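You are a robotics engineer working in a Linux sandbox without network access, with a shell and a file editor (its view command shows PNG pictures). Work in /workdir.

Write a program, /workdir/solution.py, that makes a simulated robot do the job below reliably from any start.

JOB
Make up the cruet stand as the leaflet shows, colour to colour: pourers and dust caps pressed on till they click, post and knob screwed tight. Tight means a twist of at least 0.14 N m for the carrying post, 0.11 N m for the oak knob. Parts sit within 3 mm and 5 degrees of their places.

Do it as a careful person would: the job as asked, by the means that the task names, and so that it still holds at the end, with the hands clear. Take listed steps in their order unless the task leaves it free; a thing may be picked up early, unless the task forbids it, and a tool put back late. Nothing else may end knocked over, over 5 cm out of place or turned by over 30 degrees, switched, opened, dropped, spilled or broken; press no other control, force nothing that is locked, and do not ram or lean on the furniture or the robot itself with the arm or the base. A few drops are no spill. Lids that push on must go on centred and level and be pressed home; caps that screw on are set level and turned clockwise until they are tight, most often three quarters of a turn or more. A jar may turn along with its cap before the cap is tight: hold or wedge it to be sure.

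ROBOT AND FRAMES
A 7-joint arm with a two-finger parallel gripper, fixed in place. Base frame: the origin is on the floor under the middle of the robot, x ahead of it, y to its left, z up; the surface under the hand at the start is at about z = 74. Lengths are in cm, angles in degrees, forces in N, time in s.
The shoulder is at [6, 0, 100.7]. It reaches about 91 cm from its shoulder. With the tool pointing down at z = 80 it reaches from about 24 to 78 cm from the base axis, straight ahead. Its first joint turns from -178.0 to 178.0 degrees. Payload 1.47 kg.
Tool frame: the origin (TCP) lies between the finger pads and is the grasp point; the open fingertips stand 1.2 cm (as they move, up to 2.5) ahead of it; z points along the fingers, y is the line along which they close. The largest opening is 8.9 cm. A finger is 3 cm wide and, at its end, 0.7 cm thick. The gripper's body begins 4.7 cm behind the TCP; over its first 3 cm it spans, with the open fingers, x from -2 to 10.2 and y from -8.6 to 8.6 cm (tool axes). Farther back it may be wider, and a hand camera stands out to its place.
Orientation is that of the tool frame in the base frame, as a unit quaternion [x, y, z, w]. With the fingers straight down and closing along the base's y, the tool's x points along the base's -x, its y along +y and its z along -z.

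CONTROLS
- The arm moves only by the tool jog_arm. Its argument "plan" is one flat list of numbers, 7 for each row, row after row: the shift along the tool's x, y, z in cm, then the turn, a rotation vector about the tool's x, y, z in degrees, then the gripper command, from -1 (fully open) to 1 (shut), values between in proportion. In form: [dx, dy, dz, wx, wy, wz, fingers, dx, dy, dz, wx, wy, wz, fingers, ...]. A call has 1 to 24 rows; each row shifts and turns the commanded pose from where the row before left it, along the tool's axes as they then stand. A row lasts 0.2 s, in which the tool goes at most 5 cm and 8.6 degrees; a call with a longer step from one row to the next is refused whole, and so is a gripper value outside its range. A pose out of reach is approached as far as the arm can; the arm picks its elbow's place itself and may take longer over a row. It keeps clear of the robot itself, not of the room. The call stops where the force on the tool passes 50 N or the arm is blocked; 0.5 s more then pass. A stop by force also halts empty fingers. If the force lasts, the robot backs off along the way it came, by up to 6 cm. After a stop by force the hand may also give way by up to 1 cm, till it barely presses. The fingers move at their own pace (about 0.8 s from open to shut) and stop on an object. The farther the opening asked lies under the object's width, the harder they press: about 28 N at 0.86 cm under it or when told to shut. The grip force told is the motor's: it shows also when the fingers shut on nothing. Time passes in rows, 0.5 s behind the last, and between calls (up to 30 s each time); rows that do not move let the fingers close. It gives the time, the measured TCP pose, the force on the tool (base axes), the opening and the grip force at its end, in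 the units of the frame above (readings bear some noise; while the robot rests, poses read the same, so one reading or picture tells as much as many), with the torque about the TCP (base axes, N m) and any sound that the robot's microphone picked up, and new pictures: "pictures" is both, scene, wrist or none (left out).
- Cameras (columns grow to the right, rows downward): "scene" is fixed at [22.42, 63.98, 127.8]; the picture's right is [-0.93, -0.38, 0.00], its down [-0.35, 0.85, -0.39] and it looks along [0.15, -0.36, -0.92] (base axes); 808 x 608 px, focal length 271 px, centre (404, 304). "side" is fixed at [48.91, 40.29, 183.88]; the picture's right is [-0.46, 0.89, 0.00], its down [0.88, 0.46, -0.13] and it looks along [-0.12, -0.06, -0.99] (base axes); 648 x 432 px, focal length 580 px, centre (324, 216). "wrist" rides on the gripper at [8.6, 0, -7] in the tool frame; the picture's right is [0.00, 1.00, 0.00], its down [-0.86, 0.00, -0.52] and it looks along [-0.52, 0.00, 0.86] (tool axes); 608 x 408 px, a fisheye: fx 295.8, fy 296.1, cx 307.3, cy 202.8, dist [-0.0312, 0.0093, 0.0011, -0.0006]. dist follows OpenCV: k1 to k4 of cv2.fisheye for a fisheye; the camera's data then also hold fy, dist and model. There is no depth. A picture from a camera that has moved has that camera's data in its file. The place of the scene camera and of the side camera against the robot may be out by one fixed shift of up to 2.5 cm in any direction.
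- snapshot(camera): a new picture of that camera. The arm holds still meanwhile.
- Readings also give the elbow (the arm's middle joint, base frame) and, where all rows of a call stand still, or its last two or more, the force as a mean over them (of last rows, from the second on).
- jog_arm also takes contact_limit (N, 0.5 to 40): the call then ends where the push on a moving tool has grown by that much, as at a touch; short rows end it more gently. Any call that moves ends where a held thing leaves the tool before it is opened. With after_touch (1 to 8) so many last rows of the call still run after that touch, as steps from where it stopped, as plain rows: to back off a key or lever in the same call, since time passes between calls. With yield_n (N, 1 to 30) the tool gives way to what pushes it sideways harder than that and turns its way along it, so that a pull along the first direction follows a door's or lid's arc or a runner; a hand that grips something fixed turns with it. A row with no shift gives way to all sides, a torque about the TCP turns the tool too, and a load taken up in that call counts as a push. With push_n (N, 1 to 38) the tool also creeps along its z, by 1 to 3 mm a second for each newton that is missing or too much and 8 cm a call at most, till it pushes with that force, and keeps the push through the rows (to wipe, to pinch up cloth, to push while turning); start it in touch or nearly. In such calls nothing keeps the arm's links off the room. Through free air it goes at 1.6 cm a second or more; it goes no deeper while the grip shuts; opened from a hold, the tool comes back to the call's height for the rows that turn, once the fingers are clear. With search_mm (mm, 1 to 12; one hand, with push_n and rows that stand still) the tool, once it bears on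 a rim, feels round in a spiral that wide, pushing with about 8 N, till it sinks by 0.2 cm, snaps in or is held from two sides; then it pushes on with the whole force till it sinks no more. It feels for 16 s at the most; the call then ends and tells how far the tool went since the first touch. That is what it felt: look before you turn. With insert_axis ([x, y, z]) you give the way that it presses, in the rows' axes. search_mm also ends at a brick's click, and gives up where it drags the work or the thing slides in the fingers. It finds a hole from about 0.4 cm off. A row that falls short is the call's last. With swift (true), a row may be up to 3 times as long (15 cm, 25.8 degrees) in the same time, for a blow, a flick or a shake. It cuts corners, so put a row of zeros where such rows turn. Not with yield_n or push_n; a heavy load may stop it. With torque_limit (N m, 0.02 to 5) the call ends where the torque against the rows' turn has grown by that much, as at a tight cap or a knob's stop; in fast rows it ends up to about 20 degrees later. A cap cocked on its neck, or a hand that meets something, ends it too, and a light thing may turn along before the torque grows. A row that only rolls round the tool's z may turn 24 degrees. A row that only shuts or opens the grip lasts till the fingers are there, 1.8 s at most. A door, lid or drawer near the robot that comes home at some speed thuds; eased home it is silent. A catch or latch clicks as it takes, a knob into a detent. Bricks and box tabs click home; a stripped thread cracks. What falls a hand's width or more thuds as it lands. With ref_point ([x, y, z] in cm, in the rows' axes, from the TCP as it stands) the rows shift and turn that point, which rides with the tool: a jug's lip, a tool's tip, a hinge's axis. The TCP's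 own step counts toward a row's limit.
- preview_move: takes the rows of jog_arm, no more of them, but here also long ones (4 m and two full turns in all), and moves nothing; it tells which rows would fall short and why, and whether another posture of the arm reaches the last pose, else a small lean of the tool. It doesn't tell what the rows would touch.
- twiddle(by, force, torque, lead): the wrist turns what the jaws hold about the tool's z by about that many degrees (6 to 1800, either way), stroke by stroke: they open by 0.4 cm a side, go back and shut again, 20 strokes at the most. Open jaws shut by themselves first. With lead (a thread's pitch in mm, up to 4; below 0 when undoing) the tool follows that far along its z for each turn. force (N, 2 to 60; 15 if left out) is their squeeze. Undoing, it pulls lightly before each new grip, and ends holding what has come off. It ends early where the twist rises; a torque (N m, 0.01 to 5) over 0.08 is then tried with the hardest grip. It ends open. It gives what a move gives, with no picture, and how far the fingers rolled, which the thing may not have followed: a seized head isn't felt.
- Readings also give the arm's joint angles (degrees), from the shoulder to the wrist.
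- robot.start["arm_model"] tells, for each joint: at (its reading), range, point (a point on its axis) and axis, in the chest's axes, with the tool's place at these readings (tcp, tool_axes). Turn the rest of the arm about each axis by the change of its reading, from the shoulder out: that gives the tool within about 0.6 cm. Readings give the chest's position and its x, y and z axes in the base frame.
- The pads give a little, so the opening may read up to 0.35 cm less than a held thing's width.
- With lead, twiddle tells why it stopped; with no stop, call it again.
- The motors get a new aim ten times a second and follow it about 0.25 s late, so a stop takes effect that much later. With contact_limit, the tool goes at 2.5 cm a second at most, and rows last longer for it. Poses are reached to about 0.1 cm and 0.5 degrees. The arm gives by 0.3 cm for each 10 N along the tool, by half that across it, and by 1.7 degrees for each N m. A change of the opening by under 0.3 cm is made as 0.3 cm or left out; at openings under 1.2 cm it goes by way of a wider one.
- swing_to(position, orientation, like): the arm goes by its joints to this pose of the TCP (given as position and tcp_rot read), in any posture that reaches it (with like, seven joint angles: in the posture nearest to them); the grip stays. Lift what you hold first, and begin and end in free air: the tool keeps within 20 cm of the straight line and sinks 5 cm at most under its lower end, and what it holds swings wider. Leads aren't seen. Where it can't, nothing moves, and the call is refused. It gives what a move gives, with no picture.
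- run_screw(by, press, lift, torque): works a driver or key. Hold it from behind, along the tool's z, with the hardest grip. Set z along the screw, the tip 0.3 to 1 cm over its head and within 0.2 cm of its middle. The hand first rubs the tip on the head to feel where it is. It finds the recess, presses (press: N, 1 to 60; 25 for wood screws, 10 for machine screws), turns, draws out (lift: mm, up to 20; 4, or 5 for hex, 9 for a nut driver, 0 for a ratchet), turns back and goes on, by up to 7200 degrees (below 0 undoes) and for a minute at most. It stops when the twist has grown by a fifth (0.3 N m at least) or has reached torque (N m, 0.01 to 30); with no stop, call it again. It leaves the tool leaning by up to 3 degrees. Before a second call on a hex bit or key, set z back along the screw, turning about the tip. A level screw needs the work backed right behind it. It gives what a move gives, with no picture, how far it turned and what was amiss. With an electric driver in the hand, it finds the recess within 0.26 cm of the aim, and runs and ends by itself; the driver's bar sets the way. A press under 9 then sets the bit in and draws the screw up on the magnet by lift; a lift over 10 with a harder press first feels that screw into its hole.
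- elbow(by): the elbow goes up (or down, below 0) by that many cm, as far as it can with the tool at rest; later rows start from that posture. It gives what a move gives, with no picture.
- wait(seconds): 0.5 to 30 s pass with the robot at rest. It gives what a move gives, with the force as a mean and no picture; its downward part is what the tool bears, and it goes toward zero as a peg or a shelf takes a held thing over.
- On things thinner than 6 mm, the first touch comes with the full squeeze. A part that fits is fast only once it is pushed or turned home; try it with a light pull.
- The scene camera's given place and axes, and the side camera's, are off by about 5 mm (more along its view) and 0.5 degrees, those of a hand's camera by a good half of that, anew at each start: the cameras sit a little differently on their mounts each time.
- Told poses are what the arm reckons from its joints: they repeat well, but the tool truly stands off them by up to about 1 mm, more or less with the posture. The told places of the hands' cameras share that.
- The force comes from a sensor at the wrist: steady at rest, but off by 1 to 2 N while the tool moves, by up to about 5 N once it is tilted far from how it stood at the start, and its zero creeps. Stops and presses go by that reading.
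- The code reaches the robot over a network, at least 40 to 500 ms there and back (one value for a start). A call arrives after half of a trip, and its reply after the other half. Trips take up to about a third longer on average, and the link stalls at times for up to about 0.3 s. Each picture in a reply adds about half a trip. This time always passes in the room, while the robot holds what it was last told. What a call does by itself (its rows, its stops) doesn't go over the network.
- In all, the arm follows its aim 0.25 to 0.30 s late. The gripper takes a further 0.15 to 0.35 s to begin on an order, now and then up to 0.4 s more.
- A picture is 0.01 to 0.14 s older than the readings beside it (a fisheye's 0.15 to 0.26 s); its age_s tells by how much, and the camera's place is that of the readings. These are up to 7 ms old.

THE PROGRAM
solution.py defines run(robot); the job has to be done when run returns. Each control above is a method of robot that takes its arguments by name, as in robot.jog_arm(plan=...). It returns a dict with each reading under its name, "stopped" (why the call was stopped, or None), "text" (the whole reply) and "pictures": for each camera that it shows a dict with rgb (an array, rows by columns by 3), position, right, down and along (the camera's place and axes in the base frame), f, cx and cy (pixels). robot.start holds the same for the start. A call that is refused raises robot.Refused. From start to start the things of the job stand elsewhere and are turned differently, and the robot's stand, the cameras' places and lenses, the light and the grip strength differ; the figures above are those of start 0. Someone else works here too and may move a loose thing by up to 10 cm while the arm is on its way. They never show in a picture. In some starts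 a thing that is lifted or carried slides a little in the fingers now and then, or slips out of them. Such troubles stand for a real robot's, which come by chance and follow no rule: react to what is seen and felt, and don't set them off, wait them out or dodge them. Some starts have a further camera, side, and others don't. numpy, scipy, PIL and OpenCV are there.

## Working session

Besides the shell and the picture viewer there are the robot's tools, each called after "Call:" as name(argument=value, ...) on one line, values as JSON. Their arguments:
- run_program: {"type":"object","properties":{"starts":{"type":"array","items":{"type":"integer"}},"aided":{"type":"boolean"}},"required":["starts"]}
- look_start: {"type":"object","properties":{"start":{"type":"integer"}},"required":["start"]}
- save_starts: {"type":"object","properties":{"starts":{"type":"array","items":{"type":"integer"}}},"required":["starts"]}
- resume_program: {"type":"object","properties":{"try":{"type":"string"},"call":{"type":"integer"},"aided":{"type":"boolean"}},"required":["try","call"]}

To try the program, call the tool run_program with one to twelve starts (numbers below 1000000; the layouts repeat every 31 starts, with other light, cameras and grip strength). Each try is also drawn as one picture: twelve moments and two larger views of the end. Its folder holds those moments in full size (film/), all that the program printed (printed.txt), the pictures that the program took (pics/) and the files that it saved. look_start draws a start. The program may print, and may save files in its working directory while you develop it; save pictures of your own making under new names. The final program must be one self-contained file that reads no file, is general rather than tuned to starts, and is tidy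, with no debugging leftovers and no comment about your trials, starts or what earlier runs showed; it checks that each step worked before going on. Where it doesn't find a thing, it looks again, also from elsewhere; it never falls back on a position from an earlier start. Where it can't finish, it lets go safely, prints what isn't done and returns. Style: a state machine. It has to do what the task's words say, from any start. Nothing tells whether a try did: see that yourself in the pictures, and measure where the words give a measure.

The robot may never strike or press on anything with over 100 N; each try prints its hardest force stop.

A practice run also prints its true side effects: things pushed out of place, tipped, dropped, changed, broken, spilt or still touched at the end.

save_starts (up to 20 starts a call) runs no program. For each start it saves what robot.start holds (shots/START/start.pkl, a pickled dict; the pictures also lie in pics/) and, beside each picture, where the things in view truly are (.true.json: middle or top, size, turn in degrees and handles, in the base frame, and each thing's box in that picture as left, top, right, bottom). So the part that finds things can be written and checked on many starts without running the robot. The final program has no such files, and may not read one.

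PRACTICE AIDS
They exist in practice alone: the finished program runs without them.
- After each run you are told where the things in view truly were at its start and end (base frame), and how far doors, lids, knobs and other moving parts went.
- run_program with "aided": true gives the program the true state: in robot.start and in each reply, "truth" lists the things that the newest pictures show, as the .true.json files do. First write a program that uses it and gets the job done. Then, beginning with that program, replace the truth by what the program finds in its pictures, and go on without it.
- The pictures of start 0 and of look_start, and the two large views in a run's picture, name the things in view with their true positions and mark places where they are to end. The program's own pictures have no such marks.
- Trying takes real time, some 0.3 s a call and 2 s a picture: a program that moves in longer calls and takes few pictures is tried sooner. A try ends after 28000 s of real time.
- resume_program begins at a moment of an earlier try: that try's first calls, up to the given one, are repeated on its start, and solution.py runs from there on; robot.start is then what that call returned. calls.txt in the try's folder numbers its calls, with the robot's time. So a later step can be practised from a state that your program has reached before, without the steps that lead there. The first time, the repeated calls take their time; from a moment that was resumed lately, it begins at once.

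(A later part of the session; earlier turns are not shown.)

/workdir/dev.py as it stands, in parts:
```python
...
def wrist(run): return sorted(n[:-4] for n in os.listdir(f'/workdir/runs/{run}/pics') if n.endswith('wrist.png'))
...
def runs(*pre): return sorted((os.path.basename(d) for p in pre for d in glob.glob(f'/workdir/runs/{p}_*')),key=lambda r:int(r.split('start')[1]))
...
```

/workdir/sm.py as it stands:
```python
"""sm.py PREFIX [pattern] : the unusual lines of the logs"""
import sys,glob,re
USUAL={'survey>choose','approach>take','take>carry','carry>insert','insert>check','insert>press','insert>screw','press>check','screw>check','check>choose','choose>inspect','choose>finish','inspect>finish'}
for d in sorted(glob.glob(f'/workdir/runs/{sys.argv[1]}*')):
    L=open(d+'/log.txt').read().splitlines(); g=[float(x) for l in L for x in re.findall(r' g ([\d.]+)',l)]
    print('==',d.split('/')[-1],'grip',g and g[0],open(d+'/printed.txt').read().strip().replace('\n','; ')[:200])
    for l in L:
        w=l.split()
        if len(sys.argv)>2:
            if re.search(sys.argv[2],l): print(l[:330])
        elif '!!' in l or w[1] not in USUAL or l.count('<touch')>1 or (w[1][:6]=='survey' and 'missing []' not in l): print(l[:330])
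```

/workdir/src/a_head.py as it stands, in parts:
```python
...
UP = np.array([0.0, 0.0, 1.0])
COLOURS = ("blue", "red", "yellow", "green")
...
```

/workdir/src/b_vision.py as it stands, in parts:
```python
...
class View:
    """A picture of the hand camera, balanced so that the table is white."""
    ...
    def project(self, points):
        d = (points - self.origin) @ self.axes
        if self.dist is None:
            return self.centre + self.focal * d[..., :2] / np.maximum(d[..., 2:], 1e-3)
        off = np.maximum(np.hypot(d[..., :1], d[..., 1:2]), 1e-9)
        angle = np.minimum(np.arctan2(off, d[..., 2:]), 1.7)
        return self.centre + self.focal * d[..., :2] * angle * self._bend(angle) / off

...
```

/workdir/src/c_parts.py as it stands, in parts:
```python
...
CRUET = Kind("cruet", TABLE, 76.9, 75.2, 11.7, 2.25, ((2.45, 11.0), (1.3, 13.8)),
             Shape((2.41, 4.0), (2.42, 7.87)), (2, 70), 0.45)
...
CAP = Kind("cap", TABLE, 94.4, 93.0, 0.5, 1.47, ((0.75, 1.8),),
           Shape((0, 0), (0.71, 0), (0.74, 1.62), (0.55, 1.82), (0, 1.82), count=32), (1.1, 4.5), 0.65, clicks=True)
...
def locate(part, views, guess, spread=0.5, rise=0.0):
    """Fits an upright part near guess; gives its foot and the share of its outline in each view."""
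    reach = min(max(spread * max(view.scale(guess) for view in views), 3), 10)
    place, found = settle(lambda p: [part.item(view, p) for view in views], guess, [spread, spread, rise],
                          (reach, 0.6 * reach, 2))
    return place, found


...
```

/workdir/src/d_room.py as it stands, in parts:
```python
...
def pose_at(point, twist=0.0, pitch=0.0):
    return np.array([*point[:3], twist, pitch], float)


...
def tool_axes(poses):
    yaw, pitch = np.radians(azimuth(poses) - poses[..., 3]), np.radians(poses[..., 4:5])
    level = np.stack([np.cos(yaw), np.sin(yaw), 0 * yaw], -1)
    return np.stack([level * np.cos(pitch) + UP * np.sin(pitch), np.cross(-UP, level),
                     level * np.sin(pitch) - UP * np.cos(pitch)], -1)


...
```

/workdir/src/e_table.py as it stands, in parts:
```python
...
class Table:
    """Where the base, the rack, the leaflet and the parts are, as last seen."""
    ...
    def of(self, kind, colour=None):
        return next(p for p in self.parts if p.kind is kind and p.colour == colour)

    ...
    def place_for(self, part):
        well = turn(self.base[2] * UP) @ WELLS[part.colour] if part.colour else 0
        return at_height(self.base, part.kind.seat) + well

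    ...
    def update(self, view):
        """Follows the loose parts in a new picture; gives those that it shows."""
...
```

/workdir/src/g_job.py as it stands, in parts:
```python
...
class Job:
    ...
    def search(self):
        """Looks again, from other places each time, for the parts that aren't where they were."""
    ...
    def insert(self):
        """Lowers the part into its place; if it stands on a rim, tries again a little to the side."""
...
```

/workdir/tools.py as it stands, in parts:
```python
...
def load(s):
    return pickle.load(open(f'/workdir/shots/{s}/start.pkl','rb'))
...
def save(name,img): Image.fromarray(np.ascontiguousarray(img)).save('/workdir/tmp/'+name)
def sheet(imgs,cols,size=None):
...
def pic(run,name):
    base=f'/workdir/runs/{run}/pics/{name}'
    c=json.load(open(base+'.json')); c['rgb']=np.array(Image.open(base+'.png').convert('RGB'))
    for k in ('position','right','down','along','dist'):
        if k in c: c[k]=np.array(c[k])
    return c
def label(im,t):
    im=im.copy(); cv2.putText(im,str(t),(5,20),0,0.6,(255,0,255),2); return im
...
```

Call:
run_program(starts=[1,2,4,5,6,8], aided=true)

```text
start 1: the program ran to its end; ended at 734 s after 327 calls; force stops 0; side effects: none; picture: runs/014_start1/film.png
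truly, at the start (base frame, cm): marble cruet base middle [6.2, 57.8, 76.1], turned 87.0 degrees; olive oil cruet middle [-16.9, 52.8, 80.9], turned 179.0 degrees; cork drip collar middle [49.3, 33.6, 74.5], turned 36.0 degrees; sunflower oil cruet middle [-7.6, 38.6, 80.9], turned 157.0 degrees; cork drip collar middle [27.1, 48.6, 74.5], turned -180.0 degrees; wine vinegar cruet middle [0.5, 40.4, 80.9], turned -19.0 degrees; cork drip collar middle [36.9, 29.1, 74.5], turned -13.0 degrees; rice vinegar cruet middle [24.2, 41.9, 80.9], turned 161.0 degrees; cork drip collar middle [41.8, 49.6, 74.5], turned 171.0 degrees; carrying post middle [46.6, 58.4, 84.7], turned -90.0 degrees; green pourer middle [32.3, 58.3, 79.0], turned 0.0 degrees; green dust cap middle [21.4, 62.3, 74.9], turned -20.0 degrees; yellow pourer middle [41.3, 58.3, 79.0], turned 0.0 degrees; yellow dust cap middle [39.3, 71.1, 74.9], turned -95.0 degrees; red pourer middle [27.8, 58.2, 79.0], turned 0.0 degrees; red dust cap middle [54.5, 59.0, 74.9], turned 165.0 degrees
truly, at the end (base frame, cm): marble cruet base middle [6.2, 57.9, 76.1], turned 87.0 degrees; olive oil cruet middle [1.1, 53.4, 82.1], turned 150.0 degrees; cork drip collar middle [1.1, 53.5, 86.9], turned 83.0 degrees; sunflower oil cruet middle [1.6, 62.8, 82.1], turned 142.0 degrees; cork drip collar middle [11.0, 62.4, 86.9], turned -152.0 degrees; wine vinegar cruet middle [10.6, 53.0, 82.1], turned -31.0 degrees; cork drip collar middle [1.6, 62.7, 86.9], turned 35.0 degrees; rice vinegar cruet middle [11.0, 62.4, 82.1], turned 160.0 degrees; cork drip collar middle [10.6, 53.1, 86.9], turned -159.0 degrees; carrying post middle [6.2, 57.9, 87.0], turned -55.0 degrees; green pourer middle [1.1, 53.4, 90.8],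 turned 69.0 degrees; green dust cap middle [1.1, 53.4, 93.9], turned -71.0 degrees; yellow pourer middle [1.6, 62.8, 90.8], turned 35.0 degrees; yellow dust cap middle [16.4, 61.8, 74.7], turned -102.0 degrees; red pourer middle [10.6, 53.0, 90.8], turned 16.0 degrees; red dust cap middle [10.6, 53.0, 93.9], turned -155.0 degrees
Stopping: no room to take cap (yellow)
Not done: cap (yellow)
Not done: knob

start 2: the program ran to its end; ended at 870 s after 307 calls; force stops 0; side effects: none; picture: runs/014_start2/film.png
truly, at the start (base frame, cm): marble cruet base middle [12.3, 57.7, 76.1], turned -2.0 degrees; olive oil cruet middle [-16.2, 43.9, 80.9], turned -164.0 degrees; cork drip collar middle [36.2, 71.2, 74.5], turned 93.0 degrees; sunflower oil cruet middle [-5.1, 41.1, 80.9], turned 86.0 degrees; cork drip collar middle [33.3, 42.3, 74.5], turned -130.0 degrees; wine vinegar cruet middle [-10.9, 57.4, 80.9], turned 149.0 degrees; cork drip collar middle [43.7, 46.2, 74.5], turned 81.0 degrees; rice vinegar cruet middle [-3.6, 52.4, 80.9], turned 90.0 degrees; cork drip collar middle [41.5, 54.0, 74.5], turned 20.0 degrees; carrying post middle [45.3, 62.6, 84.7], turned -88.0 degrees; green pourer middle [31.0, 62.2, 79.0], turned 2.0 degrees; green dust cap middle [22.7, 43.6, 74.9], turned 111.0 degrees; yellow pourer middle [40.0, 62.5, 79.0], turned 2.0 degrees; yellow dust cap middle [32.3, 35.9, 74.9], turned 164.0 degrees; red pourer middle [26.5, 62.1, 79.0], turned 2.0 degrees; red dust cap middle [53.2, 60.4, 74.9], turned 119.0 degrees
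truly, at the end (base frame, cm): marble cruet base middle [12.3, 57.7, 76.1], turned -2.0 degrees; olive oil cruet middle [7.7, 62.6, 82.1], turned 168.0 degrees; cork drip collar middle [16.6, 52.7, 86.9], turned 104.0 degrees; sunflower oil cruet middle [17.1, 62.4, 82.1], turned 52.0 degrees; cork drip collar middle [7.7, 62.7, 86.9], turned -84.0 degrees; wine vinegar cruet middle [7.3, 53.3, 82.1], turned 122.0 degrees; cork drip collar middle [7.4, 53.3, 86.9], turned 109.0 degrees; rice vinegar cruet middle [16.7, 52.8, 82.1], turned 68.0 degrees; cork drip collar middle [17.1, 62.4, 86.9], turned 25.0 degrees; carrying post middle [12.3, 57.7, 87.0], turned -63.0 degrees; green pourer middle [7.7, 62.6, 90.8], turned 91.0 degrees; green dust cap middle [7.7, 62.6, 93.9], turned 131.0 degrees; yellow pourer middle [17.1, 62.4, 90.8], turned 10.0 degrees; yellow dust cap middle [17.1, 62.4, 93.9], turned -170.0 degrees; red pourer middle [7.3, 53.3, 90.8], turned 78.0 degrees; red dust cap middle [7.3, 53.3, 93.9], turned -174.0 degrees

start 4: the program ran to its end; ended at 1054 s after 391 calls; force stops 0; side effects: none; picture: runs/014_start4/film.png
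truly, at the start (base frame, cm): marble cruet base middle [34.8, 40.7, 76.1], turned -134.0 degrees; olive oil cruet middle [8.2, 55.4, 80.9], turned 37.0 degrees; cork drip collar middle [36.9, 23.2, 74.5], turned -52.0 degrees; sunflower oil cruet middle [12.7, 42.2, 80.9], turned 54.0 degrees; cork drip collar middle [43.7, 9.1, 74.5], turned -57.0 degrees; wine vinegar cruet middle [23.5, 59.4, 80.9], turned 101.0 degrees; cork drip collar middle [53.4, 6.8, 74.5], turned 55.0 degrees; rice vinegar cruet middle [18.6, 48.3, 80.9], turned 158.0 degrees; cork drip collar middle [58.3, 23.1, 74.5], turned -141.0 degrees; carrying post middle [70.6, 25.9, 84.7], turned -126.0 degrees; green pourer middle [59.0, 34.3, 79.0], turned -36.0 degrees; green dust cap middle [44.1, 24.0, 74.9], turned 96.0 degrees; yellow pourer middle [66.3, 29.0, 79.0], turned -36.0 degrees; yellow dust cap middle [78.3, 23.3, 74.9], turned -145.0 degrees; red pourer middle [55.3, 36.9, 79.0], turned -36.0 degrees; red dust cap middle [21.3, 31.6, 74.9], turned 11.0 degrees
truly, at the end (base frame, cm): marble cruet base middle [34.8, 40.7, 76.1], turned -134.0 degrees; olive oil cruet middle [41.4, 40.9, 82.1], turned -21.0 degrees; cork drip collar middle [28.1, 40.7, 86.9], turned 27.0 degrees; sunflower oil cruet middle [34.8, 34.1, 82.1], turned 22.0 degrees; cork drip collar middle [34.8, 34.1, 86.9], turned -10.0 degrees; wine vinegar cruet middle [34.7, 47.4, 82.1], turned 87.0 degrees; cork drip collar middle [41.4, 41.0, 86.9], turned 76.0 degrees; rice vinegar cruet middle [28.1, 40.6, 82.1], turned 123.0 degrees; cork drip collar middle [34.7, 47.4, 86.9], turned -76.0 degrees; carrying post middle [34.8, 40.7, 87.0], turned -103.0 degrees; green pourer middle [41.4, 40.9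, 90.8], turned 30.0 degrees; green dust cap middle [41.4, 40.9, 93.9], turned 103.0 degrees; yellow pourer middle [34.8, 34.1, 90.8], turned 58.0 degrees; yellow dust cap middle [34.8, 34.1, 93.9], turned -83.0 degrees; red pourer middle [34.7, 47.4, 90.8], turned -16.0 degrees; red dust cap middle [34.7, 47.4, 93.9], turned 6.0 degrees

start 5: the program ran to its end; ended at 934 s after 346 calls; force stops 0; side effects: none; picture: runs/014_start5/film.png
truly, at the start (base frame, cm): marble cruet base middle [1.8, 49.6, 76.1], turned -171.0 degrees; olive oil cruet middle [-16.9, 55.7, 80.9], turned -25.0 degrees; cork drip collar middle [19.7, 37.8, 74.5], turned 94.0 degrees; sunflower oil cruet middle [-5.1, 33.0, 80.9], turned 5.0 degrees; cork drip collar middle [12.9, 31.0, 74.5], turned 143.0 degrees; wine vinegar cruet middle [-26.0, 48.7, 80.9], turned -152.0 degrees; cork drip collar middle [41.8, 35.1, 74.5], turned -155.0 degrees; rice vinegar cruet middle [3.1, 29.8, 80.9], turned -85.0 degrees; cork drip collar middle [54.4, 49.6, 74.5], turned 96.0 degrees; carrying post middle [35.9, 46.1, 84.7], turned -113.0 degrees; green pourer middle [22.8, 51.8, 79.0], turned -23.0 degrees; green dust cap middle [32.8, 61.1, 74.9], turned -143.0 degrees; yellow pourer middle [31.1, 48.2, 79.0], turned -23.0 degrees; yellow dust cap middle [34.3, 32.1, 74.9], turned -135.0 degrees; red pourer middle [18.7, 53.6, 79.0], turned -23.0 degrees; red dust cap middle [42.8, 42.5, 74.9], turned -179.0 degrees
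truly, at the end (base frame, cm): marble cruet base middle [1.8, 49.6, 76.1], turned -171.0 degrees; olive oil cruet middle [7.2, 45.8, 82.1], turned -49.0 degrees; cork drip collar middle [5.5, 55.0, 86.9], turned 104.0 degrees; sunflower oil cruet middle [-2.1, 44.2, 82.1], turned -13.0 degrees; cork drip collar middle [-3.7, 53.5, 86.9], turned 166.0 degrees; wine vinegar cruet middle [5.6, 55.0, 82.1], turned 165.0 degrees; cork drip collar middle [-2.2, 44.3, 86.9], turned -107.0 degrees; rice vinegar cruet middle [-3.6, 53.5, 82.1], turned -81.0 degrees; cork drip collar middle [7.1, 45.8, 86.9], turned 139.0 degrees; carrying post middle [1.8, 49.6, 87.0], turned -75.0 degrees; green pourer middle [7.2, 45.8, 90.8], turned -4.0 degrees; green dust cap middle [7.2, 45.8, 93.9], turned -121.0 degrees; yellow pourer middle [-2.1, 44.2, 90.8], turned 7.0 degrees; yellow dust cap middle [-2.1, 44.2, 93.9], turned -83.0 degrees; red pourer middle [5.6, 55.0, 90.8], turned 81.0 degrees; red dust cap middle [5.6, 55.0, 93.9], turned -87.0 degrees

start 6: the program ran to its end; ended at 986 s after 305 calls; force stops 0; side effects: none; picture: runs/014_start6/film.png
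truly, at the start (base frame, cm): marble cruet base middle [4.0, 44.7, 76.1], turned -81.0 degrees; olive oil cruet middle [-35.2, 55.5, 80.9], turned -106.0 degrees; cork drip collar middle [26.1, 29.5, 74.5], turned -179.0 degrees; sunflower oil cruet middle [-14.8, 59.6, 80.9], turned -13.0 degrees; cork drip collar middle [33.2, 36.4, 74.5], turned -112.0 degrees; wine vinegar cruet middle [-11.1, 41.8, 80.9], turned 51.0 degrees; cork drip collar middle [52.6, 57.6, 74.5], turned 126.0 degrees; rice vinegar cruet middle [-15.5, 29.2, 80.9], turned 47.0 degrees; cork drip collar middle [42.6, 43.7, 74.5], turned -122.0 degrees; carrying post middle [44.6, 56.6, 84.7], turned -92.0 degrees; green pourer middle [30.3, 57.1, 79.0], turned -2.0 degrees; green dust cap middle [50.0, 32.8, 74.9], turned 84.0 degrees; yellow pourer middle [39.3, 56.8, 79.0], turned -2.0 degrees; yellow dust cap middle [3.3, 31.8, 74.9], turned -62.0 degrees; red pourer middle [25.8, 57.3, 79.0], turned -2.0 degrees; red dust cap middle [22.2, 34.0, 74.9], turned 92.0 degrees
truly, at the end (base frame, cm): marble cruet base middle [4.0, 44.7, 76.1], turned -81.0 degrees; olive oil cruet middle [7.8, 50.0, 82.1], turned -164.0 degrees; cork drip collar middle [-0.2, 39.4, 86.9], turned 174.0 degrees; sunflower oil cruet middle [9.2, 40.8, 82.1], turned -36.0 degrees; cork drip collar middle [-1.5, 48.7, 86.9], turned -60.0 degrees; wine vinegar cruet middle [-1.5, 48.6, 82.1], turned 38.0 degrees; cork drip collar middle [7.7, 50.1, 86.9], turned -177.0 degrees; rice vinegar cruet middle [-0.1, 39.3, 82.1], turned 10.0 degrees; cork drip collar middle [9.2, 40.9, 86.9], turned -89.0 degrees; carrying post middle [4.0, 44.7, 87.0], turned -57.0 degrees; green pourer middle [7.8, 50.0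, 90.8], turned 89.0 degrees; green dust cap middle [7.8, 50.0, 93.9], turned 136.0 degrees; yellow pourer middle [9.2, 40.8, 90.8], turned 23.0 degrees; yellow dust cap middle [9.2, 40.8, 93.9], turned -21.0 degrees; red pourer middle [-1.5, 48.6, 90.8], turned 27.0 degrees; red dust cap middle [-1.5, 48.6, 93.9], turned 125.0 degrees

start 8: the program ran to its end; ended at 908 s after 291 calls; force stops 0; side effects: none; picture: runs/014_start8/film.png
truly, at the start (base frame, cm): marble cruet base middle [12.0, 49.0, 76.1], turned 0.0 degrees; olive oil cruet middle [-10.0, 49.2, 80.9], turned 10.0 degrees; cork drip collar middle [34.6, 40.9, 74.5], turned -88.0 degrees; sunflower oil cruet middle [14.6, 64.5, 80.9], turned 146.0 degrees; cork drip collar middle [44.5, 33.8, 74.5], turned 64.0 degrees; wine vinegar cruet middle [-3.2, 62.9, 80.9], turned -12.0 degrees; cork drip collar middle [18.6, 33.6, 74.5], turned 165.0 degrees; rice vinegar cruet middle [-15.7, 60.6, 80.9], turned -96.0 degrees; cork drip collar middle [48.0, 40.9, 74.5], turned 17.0 degrees; carrying post middle [46.4, 63.1, 84.7], turned -87.0 degrees; green pourer middle [32.1, 62.3, 79.0], turned 3.0 degrees; green dust cap middle [13.2, 28.4, 74.9], turned 126.0 degrees; yellow pourer middle [41.1, 62.8, 79.0], turned 3.0 degrees; yellow dust cap middle [21.4, 28.2, 74.9], turned 127.0 degrees; red pourer middle [27.6, 62.0, 79.0], turned 3.0 degrees; red dust cap middle [31.7, 36.1, 74.9], turned 163.0 degrees
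truly, at the end (base frame, cm): marble cruet base middle [12.0, 49.0, 76.1], turned 0.0 degrees; olive oil cruet middle [7.3, 53.7, 82.1], turned -10.0 degrees; cork drip collar middle [7.4, 44.5, 86.9], turned -54.0 degrees; sunflower oil cruet middle [16.7, 53.7, 82.1], turned 142.0 degrees; cork drip collar middle [16.8, 53.7, 86.9], turned 91.0 degrees; wine vinegar cruet middle [7.3, 44.4, 82.1], turned -23.0 degrees; cork drip collar middle [16.7, 44.3, 86.9], turned -158.0 degrees; rice vinegar cruet middle [16.7, 44.3, 82.1], turned -129.0 degrees; cork drip collar middle [7.3, 53.7, 86.9], turned 62.0 degrees; carrying post middle [12.0, 49.0, 87.0], turned -62.0 degrees; green pourer middle [7.3, 53.7, 90.8], turned 105.0 degrees; green dust cap middle [7.3, 53.7, 93.9], turned 139.0 degrees; yellow pourer middle [16.7, 53.7, 90.8], turned 12.0 degrees; yellow dust cap middle [16.7, 53.7, 93.9], turned 145.0 degrees; red pourer middle [7.3, 44.4, 90.8], turned 81.0 degrees; red dust cap middle [7.3, 44.4, 93.9], turned -163.0 degrees
```

```bash
cd /workdir; python sm.py 014
```

```text
== 014_start1 grip 28.0 Stopping: no room to take cap (yellow); Not done: cap (yellow); Not done: knob
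t300.4 insert>check collar (yellow) q3 15 n8 w 3.96 g 28.7 F [-0.1, -0.8, -0.5] foot [ 1.58 62.81 87.91] err [ 0.02 -0.01 -0.61] tilt 14 !! <touch z91.34> <touch z91.44> <touch z90.52>
t327.7 insert>check collar (blue) q3 10 n6 w 3.96 g 28.1 F [-0.1, -0.8, 0.1] foot [10.93 62.28 86.39] err [-0.03  0.02  0.01] tilt 1 <touch z91.45> <touch z91.47> <touch z88.97>
t447.3 insert>press pourer (yellow) q3 25 n13 w 2.61 g 27.6 F [0.0, -0.8, 0.1] foot [ 1.58 62.72 87.35] err [-0.08  0.28  0.05] tilt 0 <touch z93.33> <touch z93.34> <touch z91.7>
t483.2 insert>press pourer (green) q3 26 n2 w 2.55 g 27.8 F [-0.2, -0.9, 0.1] foot [ 1.07 53.41 87.39] err [0.03 0.29 0.01] tilt 0 !! <touch z91.71>
t606.4 take>approach cap (red) q3 -6 n4 
t608.1 approach>approach cap (red) q3 -6 n1 pitch 12 twist 10.0 foot [57.42 54.66 74.  ] err [ 0.08 -0.06  0.  ] tilt 0
t655.6 carry>lost cap (yellow) q3 21 n2 w 0.0 g 22.6 F [-0.8, -0.4, -0.4] foot [ 1.58 62.81 96.35] err [ 14.82  -1.01 -22.55] tilt 90 !! aim [ 8.87 -9.87] tw -10.0 <!! stopped in row 10: the held thing left the tool; the commanded pose is now the measured one [21.61, 66.12, 93.15] [-0.5, -0.3, -0.3]> <thud !! F-0.3 z93.15>
t655.6 lost>search cap (yellow) q3 21 n0 
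t675.0 search>choose cap (yellow) q3 -8 n10 
t675.0 choose>search cap (yellow) q3 -8 n0 
t694.4 search>choose cap (yellow) q3 -7 n10 
t694.4 choose>search cap (yellow) q3 -7 n0 
t711.4 search>choose cap (yellow) q3 3 n8 
t711.4 choose>search cap (yellow) q3 3 n0 
t731.2 search>choose cap (yellow) q3 -8 n10 
t731.2 approach cap (yellow) EXC !! Trouble('no room to take cap (yellow)') [27.07, 43.17, 108.0] [-0.4, -0.5, -0.4] 8.88
t733.8 finish>None cap (yellow) q3 -7 n1 
== 014_start2 grip 28.0 
t315.6 carry>lost collar (green) q3 28 n2 w 0.0 g 22.2 F [-0.5, -0.1, -0.2] foot [ 7.74 62.6  90.96] err [ 9.36 -0.2  -4.56] tilt 0 !! aim [ 9.34 -0.3 ] tw -20.0 <!! stopped in row 5: the held thing left the tool; the commanded pose is now the measured one [21.89, 36.77, 78.6] [0.1, -0.4, -0.1]>
t315.6 lost>search collar (green) q3 28 n0 
t333.5 search>choose collar (green) q3 10 n8 
t870.0 finish>None knob q3 18 n1 
== 014_start4 grip 21.2 
t44.3 survey>choose None q3 -83 n14 fix [-0.09 -0.08 -0.04 -0.17  0.18  0.1 ] base [  34.73   40.82 -134.42] missing ['cap (yellow)']
t44.3 choose>search cap (yellow) q3 -83 n0 
t68.8 search>choose cap (yellow) q3 -13 n8 
t72.1 approach>take post q3 -16 n1 pitch 8 twist 0.0 foot [70.28 26.18 74.5 ] err [ 0.32 -0.28  0.  ] tilt 0 !!
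t116.8 insert>screw post q3 -0 n22 w 2.2 g 20.9 F [1.7, 1.3, -1.4] foot [34.64 40.57 77.24] err [ 0.16  0.13 -0.04] tilt 0 <touch z97.4> <touch z97.38> <touch z97.39> <touch z97.37> <touch z97.41> <touch z97.41> <touch z96.44>
t367.1 insert>check collar (green) q3 6 n10 w 3.88 g 21.2 F [-0.8, -0.3, 0.4] foot [41.23 40.91 86.4 ] err [0.07 0.09 0.  ] tilt 0 <touch z91.5> <touch z91.59> <touch z89.07>
t437.7 insert>check collar (red) q3 16 n33 w 3.85 g 20.8 F [-0.9, -0.1, -0.5] foot [34.7  47.34 87.67] err [-0.    0.06 -0.47] tilt 13 !! <touch z91.34> <touch z91.05> <touch z90.77> <touch z90.71> <touch z90.7> <touch z90.83> <touch z91.96> <touch z91.01> <touch z91.53> <touch z91.11> <touch z90.21>
t499.0 insert>check collar (blue) q3 27 n12 w 3.88 g 19.9 F [-1.1, -0.5, -0.1] foot [27.97 40.6  86.55] err [ 0.13  0.1  -0.05] tilt 2 <touch z91.37> <touch z91.3> <touch z89.1>
t506.5 approach>take pourer (yellow) q3 6 n1 pitch 0 twist 60.0 foot [65.92 29.45 75.4 ] err [ 0.38 -0.35  0.  ] tilt 0 !!
t515.4 take>carry pourer (yellow) q3 5 n4 w 2.59 g 20.7 F [-1.0, 0.0, -0.3] foot [65.89 29.43 78.71] err [ 0.41 -0.23 -0.01] tilt 1 !!
t520.9 carry>insert pourer (yellow) q3 28 n1 w 2.59 g 20.9 F [-0.8, 0.0, -0.3] foot [34.77 34.04 90.85] err [ 0.23  0.46 -0.05] tilt 0 !! tight [0.03] loose [ 0.19 -0.04  0.3   0.6 ] [0.18] aim [-0.08 -0.05] tw -10.0
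t555.9 insert>press pourer (yellow) q3 28 n24 w 2.59 g 20.6 F [-1.0, -0.7, 0.8] foot [34.57 33.79 87.39] err [0.23 0.51 0.01] tilt 0 !! <touch z93.35> <touch z93.34> <touch z93.34> <touch z93.35> <touch z93.36> <touch z93.35> <touch z91.73>
t564.6 press>check pourer (yellow) q3 28 n6 w 2.59 g 21.2 F [-1.6, -2.6, 16.7] foot [34.66 33.86 87.23] err [ 0.24  0.44 -0.03] tilt 1 !! <snap F16.7 z91.57>
t643.6 press>push pourer (red) q3 8 n6 w 2.55 g 21.3 F [-1.4, -2.4, 16.9] foot [34.73 47.59 87.31] err [ 0.07  0.11 -0.01] tilt 1
t664.3 push>check pourer (red) q3 10 n13  F [-0.6, -1.1, 15.0] z 96.86 <touch z96.99> <snap F15.0 z96.86>
t1053.5 finish>None knob q3 22 n1 
== 014_start5 grip 28.2 
t82.7 insert>screw post q3 -30 n14 w 2.31 g 28.1 F [1.3, -1.4, -1.9] foot [ 1.89 49.48 77.2 ] err [-0.09  0.12 -0.  ] tilt 0 <touch z97.24> <touch z97.24> <touch z96.25>
t446.7 approach>take pourer (yellow) q3 -6 n1 pitch 0 twist 0.0 foot [30.74 48.13 75.4 ] err [0.36 0.17 0.  ] tilt 0 !!
t455.1 take>carry pourer (yellow) q3 -4 n4 w 2.55 g 27.5 F [-0.7, 0.6, -0.2] foot [30.78 48.08 78.67] err [0.12 0.32 0.03] tilt 0 !!
t459.8 carry>insert pourer (yellow) q3 14 n1 w 2.55 g 27.7 F [-0.3, 0.3, -0.4] foot [-2.02 44.32 91.09] err [0.02 0.38 0.01] tilt 0 !! tight [0.03] loose [-0.01 -0.02  0.32  0.01] [0.21] aim [-0.07 -0.04] tw 10.0
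t473.5 insert>press pourer (yellow) q3 15 n10 w 2.55 g 27.4 F [-0.3, -0.1, 0.2] foot [-2.16 44.1  87.36] err [-0.04  0.4   0.04] tilt 0 !! <touch z93.41> <touch z93.4> <touch z91.77>
t481.1 press>check pourer (yellow) q3 15 n6 w 2.55 g 28.3 F [-0.4, -2.4, 16.7] foot [-2.14 44.15 87.23] err [-0.06  0.35 -0.03] tilt 1 !! <snap F16.7 z91.64>
t559.8 approach>search cap (yellow) q3 4 n1 pitch 0 twist 0.0 foot None 
t581.0 search>choose cap (yellow) q3 -8 n10 
t584.4 approach>search cap (yellow) q3 -14 n1 pitch 0 twist 0.0 foot None 
t604.7 search>choose cap (yellow) q3 -13 n10 
t755.4 insert>screw knob q3 8 n10 w 3.81 g 27.8 F [-0.4, 1.2, 0.2] foot [ 1.9  49.61 96.42]  <touch z100.91> <touch z100.92> <touch z100.34>
t934.0 finish>None knob q3 3 n1 
== 014_start6 grip 28.3 
t72.5 take>carry post q3 -10 n4 w 2.3 g 28.3 F [-0.4, -0.3, -1.4] foot [44.4  56.42 77.72] err [ 0.1   0.28 -0.02] tilt 0 !!
t283.1 approach>search cruet (green) q3 -30 n1 pitch 4 twist 0.0 foot None 
t309.9 search>choose cruet (green) q3 -7 n11 
t342.0 insert>check cruet (green) q3 6 n8 w 2.27 g 28.3 F [-0.6, 0.5, -1.9] foot [ 7.84 50.18 75.2 ] err [-0.04 -0.18 -0.  ] tilt 0 <touch z90.53> <touch z89.43>
t459.8 insert>check collar (green) q3 28 n8 w 3.89 g 28.0 F [-0.1, -0.2, 0.9] foot [ 7.72 49.93 86.4 ] err [-0.02  0.07 -0.  ] tilt 2 <touch z91.64> <touch z91.58> <touch z89.13>
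t986.0 finish>None knob q3 13 n1 
== 014_start8 grip 25.7 
t723.8 insert>screw knob q3 51 n9 w 3.78 g 25.8 F [-0.3, -0.3, 0.2] foot [11.96 48.79 96.42]  <touch z100.98> <touch z101.0> <touch z100.37>
t908.2 finish>None knob q3 2 n1 
```

```bash
cd /workdir && ls runs/014_start4/pics | tail -4; ls runs/014_start4; cat runs/014_start4/pics/$(ls runs/014_start4/pics | grep json | tail -1) | tr -d ' \n' | cut -c1-600; echo; for r in 014_start1 014_start4 014_start6; do grep -E 'carry>insert collar|insert>check collar|check>choose (cruet|collar)' runs/$r/log.txt | sed -E 's/q3 \S+ //; s/w [0-9.]+ g [0-9.]+ F \[[^]]*\] //; s/tight.*aim/aim/; s/ +/ /g' | cut -c1-150; done
```

```text
421_wrist.json
421_wrist.png
436_wrist.json
436_wrist.png
calls.txt
film
film.png
log.txt
pics
printed.txt
solution.py
states.pkl
{"position":[39.65,47.85,113.17],"right":[0.823,-0.5681,0.0007],"down":[-0.4866,-0.7044,0.5167],"along":[-0.2931,-0.4256,-0.8561],"f":295.8,"cx":307.3,"cy":202.8,"fy":296.1,"dist":[-0.0312,0.0093,0.0011,-0.0006],"model":"fisheye","age_s":0.218}

t209.6 check>choose cruet (yellow) n2 seen [-0.13 -0.01 -0.04] [0.72] err [-0.06 -0.1 0. ] tilt 0
t229.6 check>choose cruet (blue) n2 seen [-0.04 -0.01 -0.03] [0.72] err [-0.02 -0.1 0. ] tilt 0
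t253.4 check>choose cruet (red) n2 seen [-0.09 0.06 -0.14] [0.76] err [0. 0.03 0. ] tilt 0
t272.9 check>choose cruet (green) n2 seen [-0.11 -0.01 -0.04] [0.49] err [-0.09 -0.12 0. ] tilt 0
t289.4 carry>insert collar (yellow) n2 foot [ 1.82 62.83 91.37] err [-0.02 0.07 0.03] tilt 0 aim [-0.11 0. ] tw -10.0
t300.4 insert>check collar (yellow) n8 foot [ 1.58 62.81 87.91] err [ 0.02 -0.01 -0.61] tilt 14 !! <touch z91.34> <touch z91.44> <touch z90.52>
t303.6 check>choose collar (yellow) n2 seen [-0.07 -0.13 -0.02] [0.52] err [-0.03 -0.1 0. ] tilt 0
t318.2 carry>insert collar (blue) n1 foot [10.99 62.42 90.94] err [0.01 0.08 0.06] tilt 0 aim [-0.06 -0. ] tw 20.0
t327.7 insert>check collar (blue) n6 foot [10.93 62.28 86.39] err [-0.03 0.02 0.01] tilt 1 <touch z91.45> <touch z91.47> <touch z88.97>
t330.7 check>choose collar (blue) n2 seen [-0.18 -0.03 0.04] [0.56] err [-0.14 -0.04 0. ] tilt 0
t345.2 carry>insert collar (red) n1 foot [10.56 53.09 90.82] err [-0.06 -0.09 -0.02] tilt 0 aim [-0.08 0.06] tw -10.0
t349.4 insert>check collar (red) n2 foot [10.57 53.11 86.37] err [ 0.03 -0.01 0.03] tilt 0 <touch z88.9>
t352.2 check>choose collar (red) n2 seen [-0.1 0.09 -0.01] [0.59] err [-0.01 0.07 0. ] tilt 0
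t369.9 carry>insert collar (green) n2 foot [ 1.26 53.51 91.16] err [-0.06 -0.01 0.04] tilt 0 aim [-0.12 -0.03] tw 10.0
t374.3 insert>check collar (green) n2 foot [ 1.1 53.4 86.41] err [ 0. 0.1 -0.01] tilt 0 <touch z88.97>
t377.5 check>choose collar (green) n2 seen [-0.13 0.02 -0.03] [0.56] err [-0.1 -0.06 0. ] tilt 0
t254.5 check>choose cruet (red) n2 seen [-0.04 -0.02 -0.01] [0.68] err [ 0.03 -0.16 0. ] tilt 0
t282.6 check>choose cruet (green) n2 seen [-0.08 0.12 0.02] [0.69] err [-0.03 -0.05 0. ] tilt 0
t307.2 check>choose cruet (yellow) n2 seen [-0.06 -0.06 0.04] [0.62] err [ 0.02 -0.17 0. ] tilt 0
t335.4 check>choose cruet (blue) n4 seen [-0.06 -0.08 -0. ] [0.63] err [ 0.03 -0.15 0. ] tilt 0
t351.4 carry>insert collar (green) n1 foot [41.28 40.89 90.89] err [0.12 0.11 0.01] tilt 0 aim [-0.08 0.05] tw 20.0
t367.1 insert>check collar (green) n10 foot [41.23 40.91 86.4 ] err [0.07 0.09 0. ] tilt 0 <touch z91.5> <touch z91.59> <touch z89.07>
t370.3 check>choose collar (green) n2 seen [-0.13 0.15 0.01] [0.54] err [-0.05 0.11 0. ] tilt 0
t386.9 carry>insert collar (red) n1 foot [34.59 47.4 90.95] err [0.01 0.2 0.05] tilt 0 aim [-0.04 -0.03] tw 0.0
t437.7 insert>check collar (red) n33 foot [34.7 47.34 87.67] err [-0. 0.06 -0.47] tilt 13 !! <touch z91.34> <touch z91.05> <touch z90.77> <touch z90.7
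t441.0 check>choose collar (red) n2 seen [-0.1 -0.12 0.05] [0.67] err [-0.06 -0.17 0. ] tilt 0
t456.2 carry>insert collar (yellow) n1 foot [34.71 34.26 90.86] err [0.09 0.04 0.04] tilt 0 aim [-0.06 -0.06] tw 0.0
t461.1 insert>check collar (yellow) n2 foot [34.76 34.08 86.43] err [ 0.04 0.02 -0.03] tilt 1 <touch z89.03>
t464.4 check>choose collar (yellow) n2 seen [-0.08 0.01 -0.07] [0.59] err [ 0.02 -0.07 0. ] tilt 0
t480.9 carry>insert collar (blue) n1 foot [28.04 40.77 91.02] err [ 0.16 0.13 -0.02] tilt 0 aim [-0.07 -0.06] tw 20.0
t499.0 insert>check collar (blue) n12 foot [27.97 40.6 86.55] err [ 0.13 0.1 -0.05] tilt 2 <touch z91.37> <touch z91.3> <touch z89.1>
t502.3 check>choose collar (blue) n2 seen [-0.11 -0.04 -0.04] [0.57] err [ 0.03 -0.15 0. ] tilt 0
t223.3 check>choose cruet (red) n2 seen [-0.09 -0. -0.03] [0.75] err [-0.02 -0.11 0. ] tilt 0
t253.1 check>choose cruet (blue) n4 seen [-0.12 0.02 -0.08] [0.71] err [-0.04 -0.02 0. ] tilt 0
t279.3 check>choose cruet (yellow) n2 seen [-0.07 0. -0.02] [0.67] err [ 0.06 -0.07 0. ] tilt 0
t345.5 check>choose cruet (green) n2 seen [-0.05 -0.04 0.02] [0.65] err [ 0.01 -0.06 0. ] tilt 0
t362.7 carry>insert collar (red) n1 foot [-1.46 48.58 91.22] err [-0.04 0.02 -0.02] tilt 0 aim [-0.08 -0.03] tw -10.0
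t368.0 insert>check collar (red) n2 foot [-1.51 48.7 86.44] err [-0.09 -0. -0.04] tilt 2 <touch z88.99>
t371.4 check>choose collar (red) n2 seen [-0.13 -0.01 0.09] [0.56] err [-0.03 -0.04 0. ] tilt 0
t389.5 carry>insert collar (yellow) n1 foot [ 9.25 40.74 90.88] err [-0.05 0.06 0.02] tilt 0 aim [-0.05 0.01] tw -20.0
t394.5 insert>check collar (yellow) n2 foot [ 9.25 40.81 86.42] err [-0.05 -0.01 -0.02] tilt 0 <touch z89.0>
t398.1 check>choose collar (yellow) n2 seen [-0.1 0.1 0.03] [0.56] err [-0.03 0.04 0. ] tilt 0
t414.5 carry>insert collar (blue) n1 foot [-0.06 39.38 90.97] err [-0.04 -0.08 -0.07] tilt 0 aim [-0.14 0.01] tw 10.0
t419.6 insert>check collar (blue) n2 foot [-0.17 39.35 86.41] err [-0.03 -0.05 -0.01] tilt 0 <touch z89.0>
t423.3 check>choose collar (blue) n2 seen [-0.23 -0.03 -0. ] [0.55] err [-0.14 -0.04 0. ] tilt 0
t445.7 carry>insert collar (green) n1 foot [ 7.82 50.24 91.14] err [-0.02 0.06 0.06] tilt 0 aim [-0.09 -0.02] tw 10.0
t459.8 insert>check collar (green) n8 foot [ 7.72 49.93 86.4 ] err [-0.02 0.07 -0. ] tilt 2 <touch z91.64> <touch z91.58> <touch z89.13>
t463.4 check>choose collar (green) n2 seen [-0.2 -0.03 0.01] [0.61] err [-0.1 -0.07 0. ] tilt 0
```

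```bash
cd /workdir && cat > bias.py <<'E'
from dev import *
import re,sys
from collections import defaultdict
KN=['post']+['cruet']*4+['collar']*4+['pourer']*4+['cap']*4+['knob']
COL=[None]+list(COLOURS)*4+[None]
def arr(s): return np.array([float(x) for x in s.split()])
def events(r):
    S=pickle.load(open(f'/workdir/runs/{r}/states.pkl','rb'))
    for l in open(f'/workdir/runs/{r}/log.txt'):
        w=l.split()
        if '>' not in w[1]: continue
        t=float(w[0][1:]); nx=w[1].split('>')[1]
        s=[s for s in S if abs(s['time']-t)<0.06 and s['next']==nx]
        if not s: continue
        m=re.search(r'err \[([^]]*)\]',l)
        yield w[1],s[0],(arr(m.group(1)) if m else None),l
if __name__=='__main__':
  A=defaultdict(list)
  for r in runs(*sys.argv[1:]):
    true={}; R=defaultdict(list)
    for ev,s,err,l in events(r):
        i=s['part']
        if i is None: continue
        tb=Table(); tb.base=s['table']['base']; p=tb.parts[i]; k=KN[i]
        if ev=='approach>take' and err is not None:
            ax=tool_axes(pose_at(s['parts'][i]['foot'],s['job']['twist'])); R['pick '+k].append(-err@ax)
        if ev=='carry>insert':
            ax=tool_axes(pose_at(s['job']['target'],s['job']['twist']))
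            if err is not None: R['held '+k].append(err@ax)
            g={'collar':'cruet','pourer':'collar','cap':'pourer'}.get(k)
            if (g,COL[i]) in true:
                d=(s['job']['target']-true[g,COL[i]])*[1,1,0]; R['aim '+k].append(d@ax)
                if err is not None: R['total '+k].append((d+err)@ax)
        if ev=='check>choose' and err is not None: true[k,COL[i]]=tb.place_for(p)+err
    print(r,' '.join(f"{k}{np.mean(R[k],0)[:2].round(2)}" for k in ('pick cruet','pick collar','held collar','aim collar','total collar')))
    for k,v in R.items(): A[k]+=v
  for k in sorted(A): print(k,len(A[k]),np.mean(A[k],0)[:2].round(2),np.std(A[k],0)[:2].round(2))
E
python bias.py 013 014
```

```text
013_start0 pick cruet[-0.05  0.01] pick collar[-0.13  0.04] held collar[0.12 0.01] aim collar[-0.07  0.01] total collar[0.05 0.02]
014_start1 pick cruet[ 0.08 -0.04] pick collar[-0.03 -0.12] held collar[ 0.01 -0.04] aim collar[ 0.11 -0.06] total collar[ 0.12 -0.09]
014_start2 pick cruet[ 0.02 -0.06] pick collar[-0.09 -0.04] held collar[ 0.05 -0.03] aim collar[-0.03 -0.02] total collar[ 0.02 -0.05]
014_start4 pick cruet[ 0.06 -0.08] pick collar[-0.14 -0.1 ] held collar[ 0.16 -0.02] aim collar[ 0.03 -0.14] total collar[ 0.19 -0.16]
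014_start5 pick cruet[ 0.11 -0.02] pick collar[ 0.   -0.05] held collar[ 0.04 -0.05] aim collar[ 0.07 -0.04] total collar[ 0.11 -0.09]
014_start6 pick cruet[ 0.12 -0.01] pick collar[-0.01 -0.04] held collar[ 0.02 -0.03] aim collar[ 0.08 -0.07] total collar[ 0.1  -0.11]
013_start7 pick cruet[-0.11  0.04] pick collar[-0.14  0.1 ] held collar[0.08 0.01] aim collar[-0.1  0.1] total collar[-0.03  0.1 ]
014_start8 pick cruet[-0.1   0.02] pick collar[-0.11  0.08] held collar[ 0.14 -0.01] aim collar[-0.09  0.03] total collar[0.05 0.02]
aim cap 23 [-0.15 -0.02] [0.09 0.07]
aim collar 32 [-0.   -0.03] [0.09 0.08]
aim pourer 32 [-0.03  0.01] [0.08 0.07]
held cap 23 [ 0.05 -0.03] [0.06 0.03]
held collar 32 [ 0.08 -0.02] [0.07 0.04]
held cruet 32 [-0.01 -0.01] [0.11 0.05]
held post 8 [0.21 0.03] [0.04 0.04]
held pourer 24 [ 0.17 -0.03] [0.12 0.04]
pick cap 25 [-0.05 -0.01] [0.07 0.08]
pick collar 33 [-0.08 -0.02] [0.07 0.09]
pick cruet 32 [ 0.02 -0.02] [0.09 0.07]
pick post 8 [-0.2  -0.11] [0.05 0.13]
pick pourer 24 [-0.14 -0.02] [0.12 0.09]
total cap 23 [-0.1  -0.05] [0.11 0.07]
total collar 32 [ 0.08 -0.04] [0.08 0.1 ]
total pourer 24 [ 0.12 -0.02] [0.14 0.09]
```

```bash
cd /workdir && cat > tmp/s.py <<'E'
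import sys; sys.path.insert(0,'/workdir')
from bias import *
for r in runs(*sys.argv[1:]):
    last=None; out=[]
    for ev,s,err,l in events(r):
        if ev=='take>carry': last=err
        if ev=='carry>insert' and err is not None and last is not None:
            out.append(f"{err[2]-last[2]:.2f}")
    print(r,' '.join(out))
E
python tmp/s.py 013 014; grep -h 'survey>' runs/01[34]*/log.txt | cut -c1-120; grep -E 'cap \(yellow\)' runs/014_start5/log.txt | cut -c1-150 | head -8;  grep -E 'cruet \(green\)' runs/014_start6/log.txt | cut -c1-150 | head -5; grep -E 'cap \(red\)' runs/014_start1/log.txt | cut -c1-150 | head -5
```

```text
013_start0 -0.04 0.01 0.00 0.02 -0.02 0.02 -0.01 0.02 -0.01 0.06 -0.02 -0.06 0.02 0.03 0.01
014_start1 0.02 0.04 -0.03 -0.09 0.03 0.00 0.03 -0.01 0.07 -0.05 -0.01 -0.02 0.01 -0.03
014_start2 -0.01 -0.03 0.05 -0.11 0.01 0.03 -0.07 -0.02 0.01 -0.06 -0.03 0.00 -0.06 -0.03 0.01
014_start4 0.01 -0.09 -0.12 0.03 -0.01 0.05 0.05 0.06 -0.01 -0.04 0.04 -0.01 0.02 0.00 -0.01
014_start5 -0.02 0.01 0.00 0.04 0.01 -0.06 -0.05 -0.02 -0.01 -0.02 -0.04 0.02 0.06 0.04 0.02
014_start6 0.03 0.02 -0.12 -0.04 0.04 -0.03 0.06 -0.05 0.10 0.01 0.03 -0.08 0.08 -0.10 -0.02
013_start7 0.04 0.04 0.00 -0.07 -0.02 0.03 0.06 -0.08 0.06 -0.07 -0.08 -0.05 -0.04 -0.10 0.11
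014_start8 -0.01 -0.05 -0.02 0.09 0.05 0.00 0.06 0.09 0.04 -0.05 -0.04 0.03 -0.01 0.04 0.02
t48.0 survey>choose None q3 -25 n15 fix [-0.1  -0.1   0.18 -0.07  0.02  0.02] base [35.42 41.54 25.53] missing []
t40.7 survey>choose None q3 -66 n14 fix [-0.01  0.01  0.26 -0.11  0.02 -0.08] base [54.22 12.7  -4.53] missing []
t42.3 survey>choose None q3 -55 n16 fix [ 0.11 -0.11  0.16 -0.19  0.11  0.23] base [ 6.13 57.92 87.36] missing []
t43.8 survey>choose None q3 -27 n16 fix [-0.06  0.34  0.25 -0.15 -0.07  0.07] base [12.18 57.72 -2.3 ] missing []
t44.3 survey>choose None q3 -83 n14 fix [-0.09 -0.08 -0.04 -0.17  0.18  0.1 ] base [  34.73   40.82 -134.42] missing ['c
t45.9 survey>choose None q3 -45 n18 fix [-0.11 -0.19  0.11  0.04  0.29 -0.24] base [   1.75   49.68 -170.46] missing []
t53.8 survey>choose None q3 -9 n18 fix [ 0.    0.02 -0.09  0.05  0.07 -0.42] base [  3.88  44.7  -81.17] missing []
t46.5 survey>choose None q3 -10 n15 fix [ 0.09  0.48  0.38 -0.12  0.28  0.08] base [12.04 48.88  0.02] missing []
t559.8 approach>search cap (yellow) q3 4 n1 pitch 0 twist 0.0 foot None 
t581.0 search>choose cap (yellow) q3 -8 n10 
t584.4 approach>search cap (yellow) q3 -14 n1 pitch 0 twist 0.0 foot None 
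t604.7 search>choose cap (yellow) q3 -13 n10 
t608.5 approach>take cap (yellow) q3 -28 n1 pitch 0 twist 0.0 foot [34.25 32.1  74.  ] err [0.05 0.   0.  ] tilt 0
t614.4 take>carry cap (yellow) q3 -29 n3 w 1.5 g 27.7 F [-0.7, 0.9, 0.2] foot [34.23 32.07 76.01] err [-0.03  0.03 -0.01] tilt 0
t619.3 carry>insert cap (yellow) q3 -3 n1 w 1.5 g 27.8 F [-0.4, 0.9, 0.2] foot [-2.04 44.32 96.45] err [-0.06  0.08  0.05] tilt 0 tight [0.1] loose [-
t624.7 insert>press cap (yellow) q3 -2 n3 w 1.5 g 27.5 F [-0.7, 0.4, 0.8] foot [-2.17 44.27 93.17] err [-0.03  0.03  0.03] tilt 0 <touch z96.24>
t283.1 approach>search cruet (green) q3 -30 n1 pitch 4 twist 0.0 foot None 
t309.9 search>choose cruet (green) q3 -7 n11 
t315.3 approach>take cruet (green) q3 20 n1 pitch 4 twist 0.0 foot [-35.18  55.68  74.  ] err [-0.02 -0.18  0.  ] tilt 0
t322.4 take>carry cruet (green) q3 18 n3 w 2.27 g 28.3 F [-0.3, 0.5, -2.3] foot [-35.25  55.65  76.05] err [ 0.05 -0.15 -0.05] tilt 0
t327.8 carry>insert cruet (green) q3 5 n1 w 2.27 g 28.0 F [-0.2, 0.2, -2.7] foot [ 7.76 49.89 78.91] err [-0.06 -0.09 -0.01] tilt 0 tight [0.22] loose
t598.5 approach>take cap (red) q3 -7 n1 pitch 12 twist 10.0 foot [54.36 59.15 74.  ] err [ 0.14 -0.15  0.  ] tilt 0
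t606.4 take>approach cap (red) q3 -6 n4 
t608.1 approach>approach cap (red) q3 -6 n1 pitch 12 twist 10.0 foot [57.42 54.66 74.  ] err [ 0.08 -0.06  0.  ] tilt 0
t610.1 approach>take cap (red) q3 -4 n1 pitch 12 twist 0.0 foot [57.4  54.67 74.  ] err [ 0.1  -0.07  0.  ] tilt 0
t617.0 take>carry cap (red) q3 -3 n4 w 1.47 g 27.4 F [-0.4, -0.3, -0.5] foot [57.43 54.64 76.03] err [-0.03  0.06 -0.03] tilt 1
```

```bash
cd /workdir && cat >> dev.py <<'E'
def states(r): return pickle.load(open(f'/workdir/runs/{r}/states.pkl','rb'))
def state(r,t):
    S=[s for s in states(r) if s['time']<=t+0.06][-1]; tb=Table(); vars(tb).update(S['table'])
    for p,d in zip(tb.parts,S['parts']): vars(p).update(d)
    tb.held=None if S['held'] is None else tb.parts[S['held']]
    return S,tb
def timed(r):
    """(time, picture name) for the wrist pictures, by matching their order with the log of pictures"""
    return pickle.load(open(f'/workdir/runs/{r}/looks.pkl','rb'))
def near_pic(r,point,k=0,lo=0):
    L=[]
    for n in wrist(r):
        c=json.load(open(f'/workdir/runs/{r}/pics/{n}.json')); ax=np.array([c['right'],c['down'],c['along']])
        tcp=np.array(c['position'])-8.6*(-0.86*ax[1]-0.52*ax[2])+7*(-0.52*ax[1]+0.86*ax[2])
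        if int(n[:3])>=lo and np.linalg.norm(tcp-point)<2.5: L.append(n)
    return L
E
cat > tmp/s.py <<'E'
import sys; sys.path.insert(0,'/workdir')
from dev import *
ims=[]
for r,t,kind,c in (('014_start5',559.7,CAP,'yellow'),('014_start5',584.3,CAP,'yellow'),('014_start6',283.0,CRUET,'green')):
    S,tb=state(r,t); p=tb.of(kind,c); print(p.foot)
    N=near_pic(r,p.foot+(kind.hold+8.5)*UP); print(N)
    for n in N[:1]:
        v=View(pic(r,n),S['arm']['fix']); print(locate(p,[v],p.foot))
        im=pic(r,n)['rgb'].copy(); q=v.project(p.foot); cv2.circle(im,tuple(q.astype(int)),20,(255,0,255),1); ims.append(label(im,r+' '+n))
save('a.png',sheet(ims,2))
E
python tmp/s.py
```

```text
[34.19921903 32.05680993 74.        ]
['263_wrist', '277_wrist', '290_wrist']
(array([34.22954023, 32.09957347, 74.        ]), array([0.58699952]))
[34.25626448 32.16209411 74.        ]
['263_wrist', '277_wrist', '290_wrist']
(array([34.22886913, 32.10003257, 74.        ]), array([0.56347036]))
[-35.28502868  55.54666016  74.        ]
['104_wrist']
(array([-35.17995743,  55.68270266,  74.        ]), array([0.59686496]))
```

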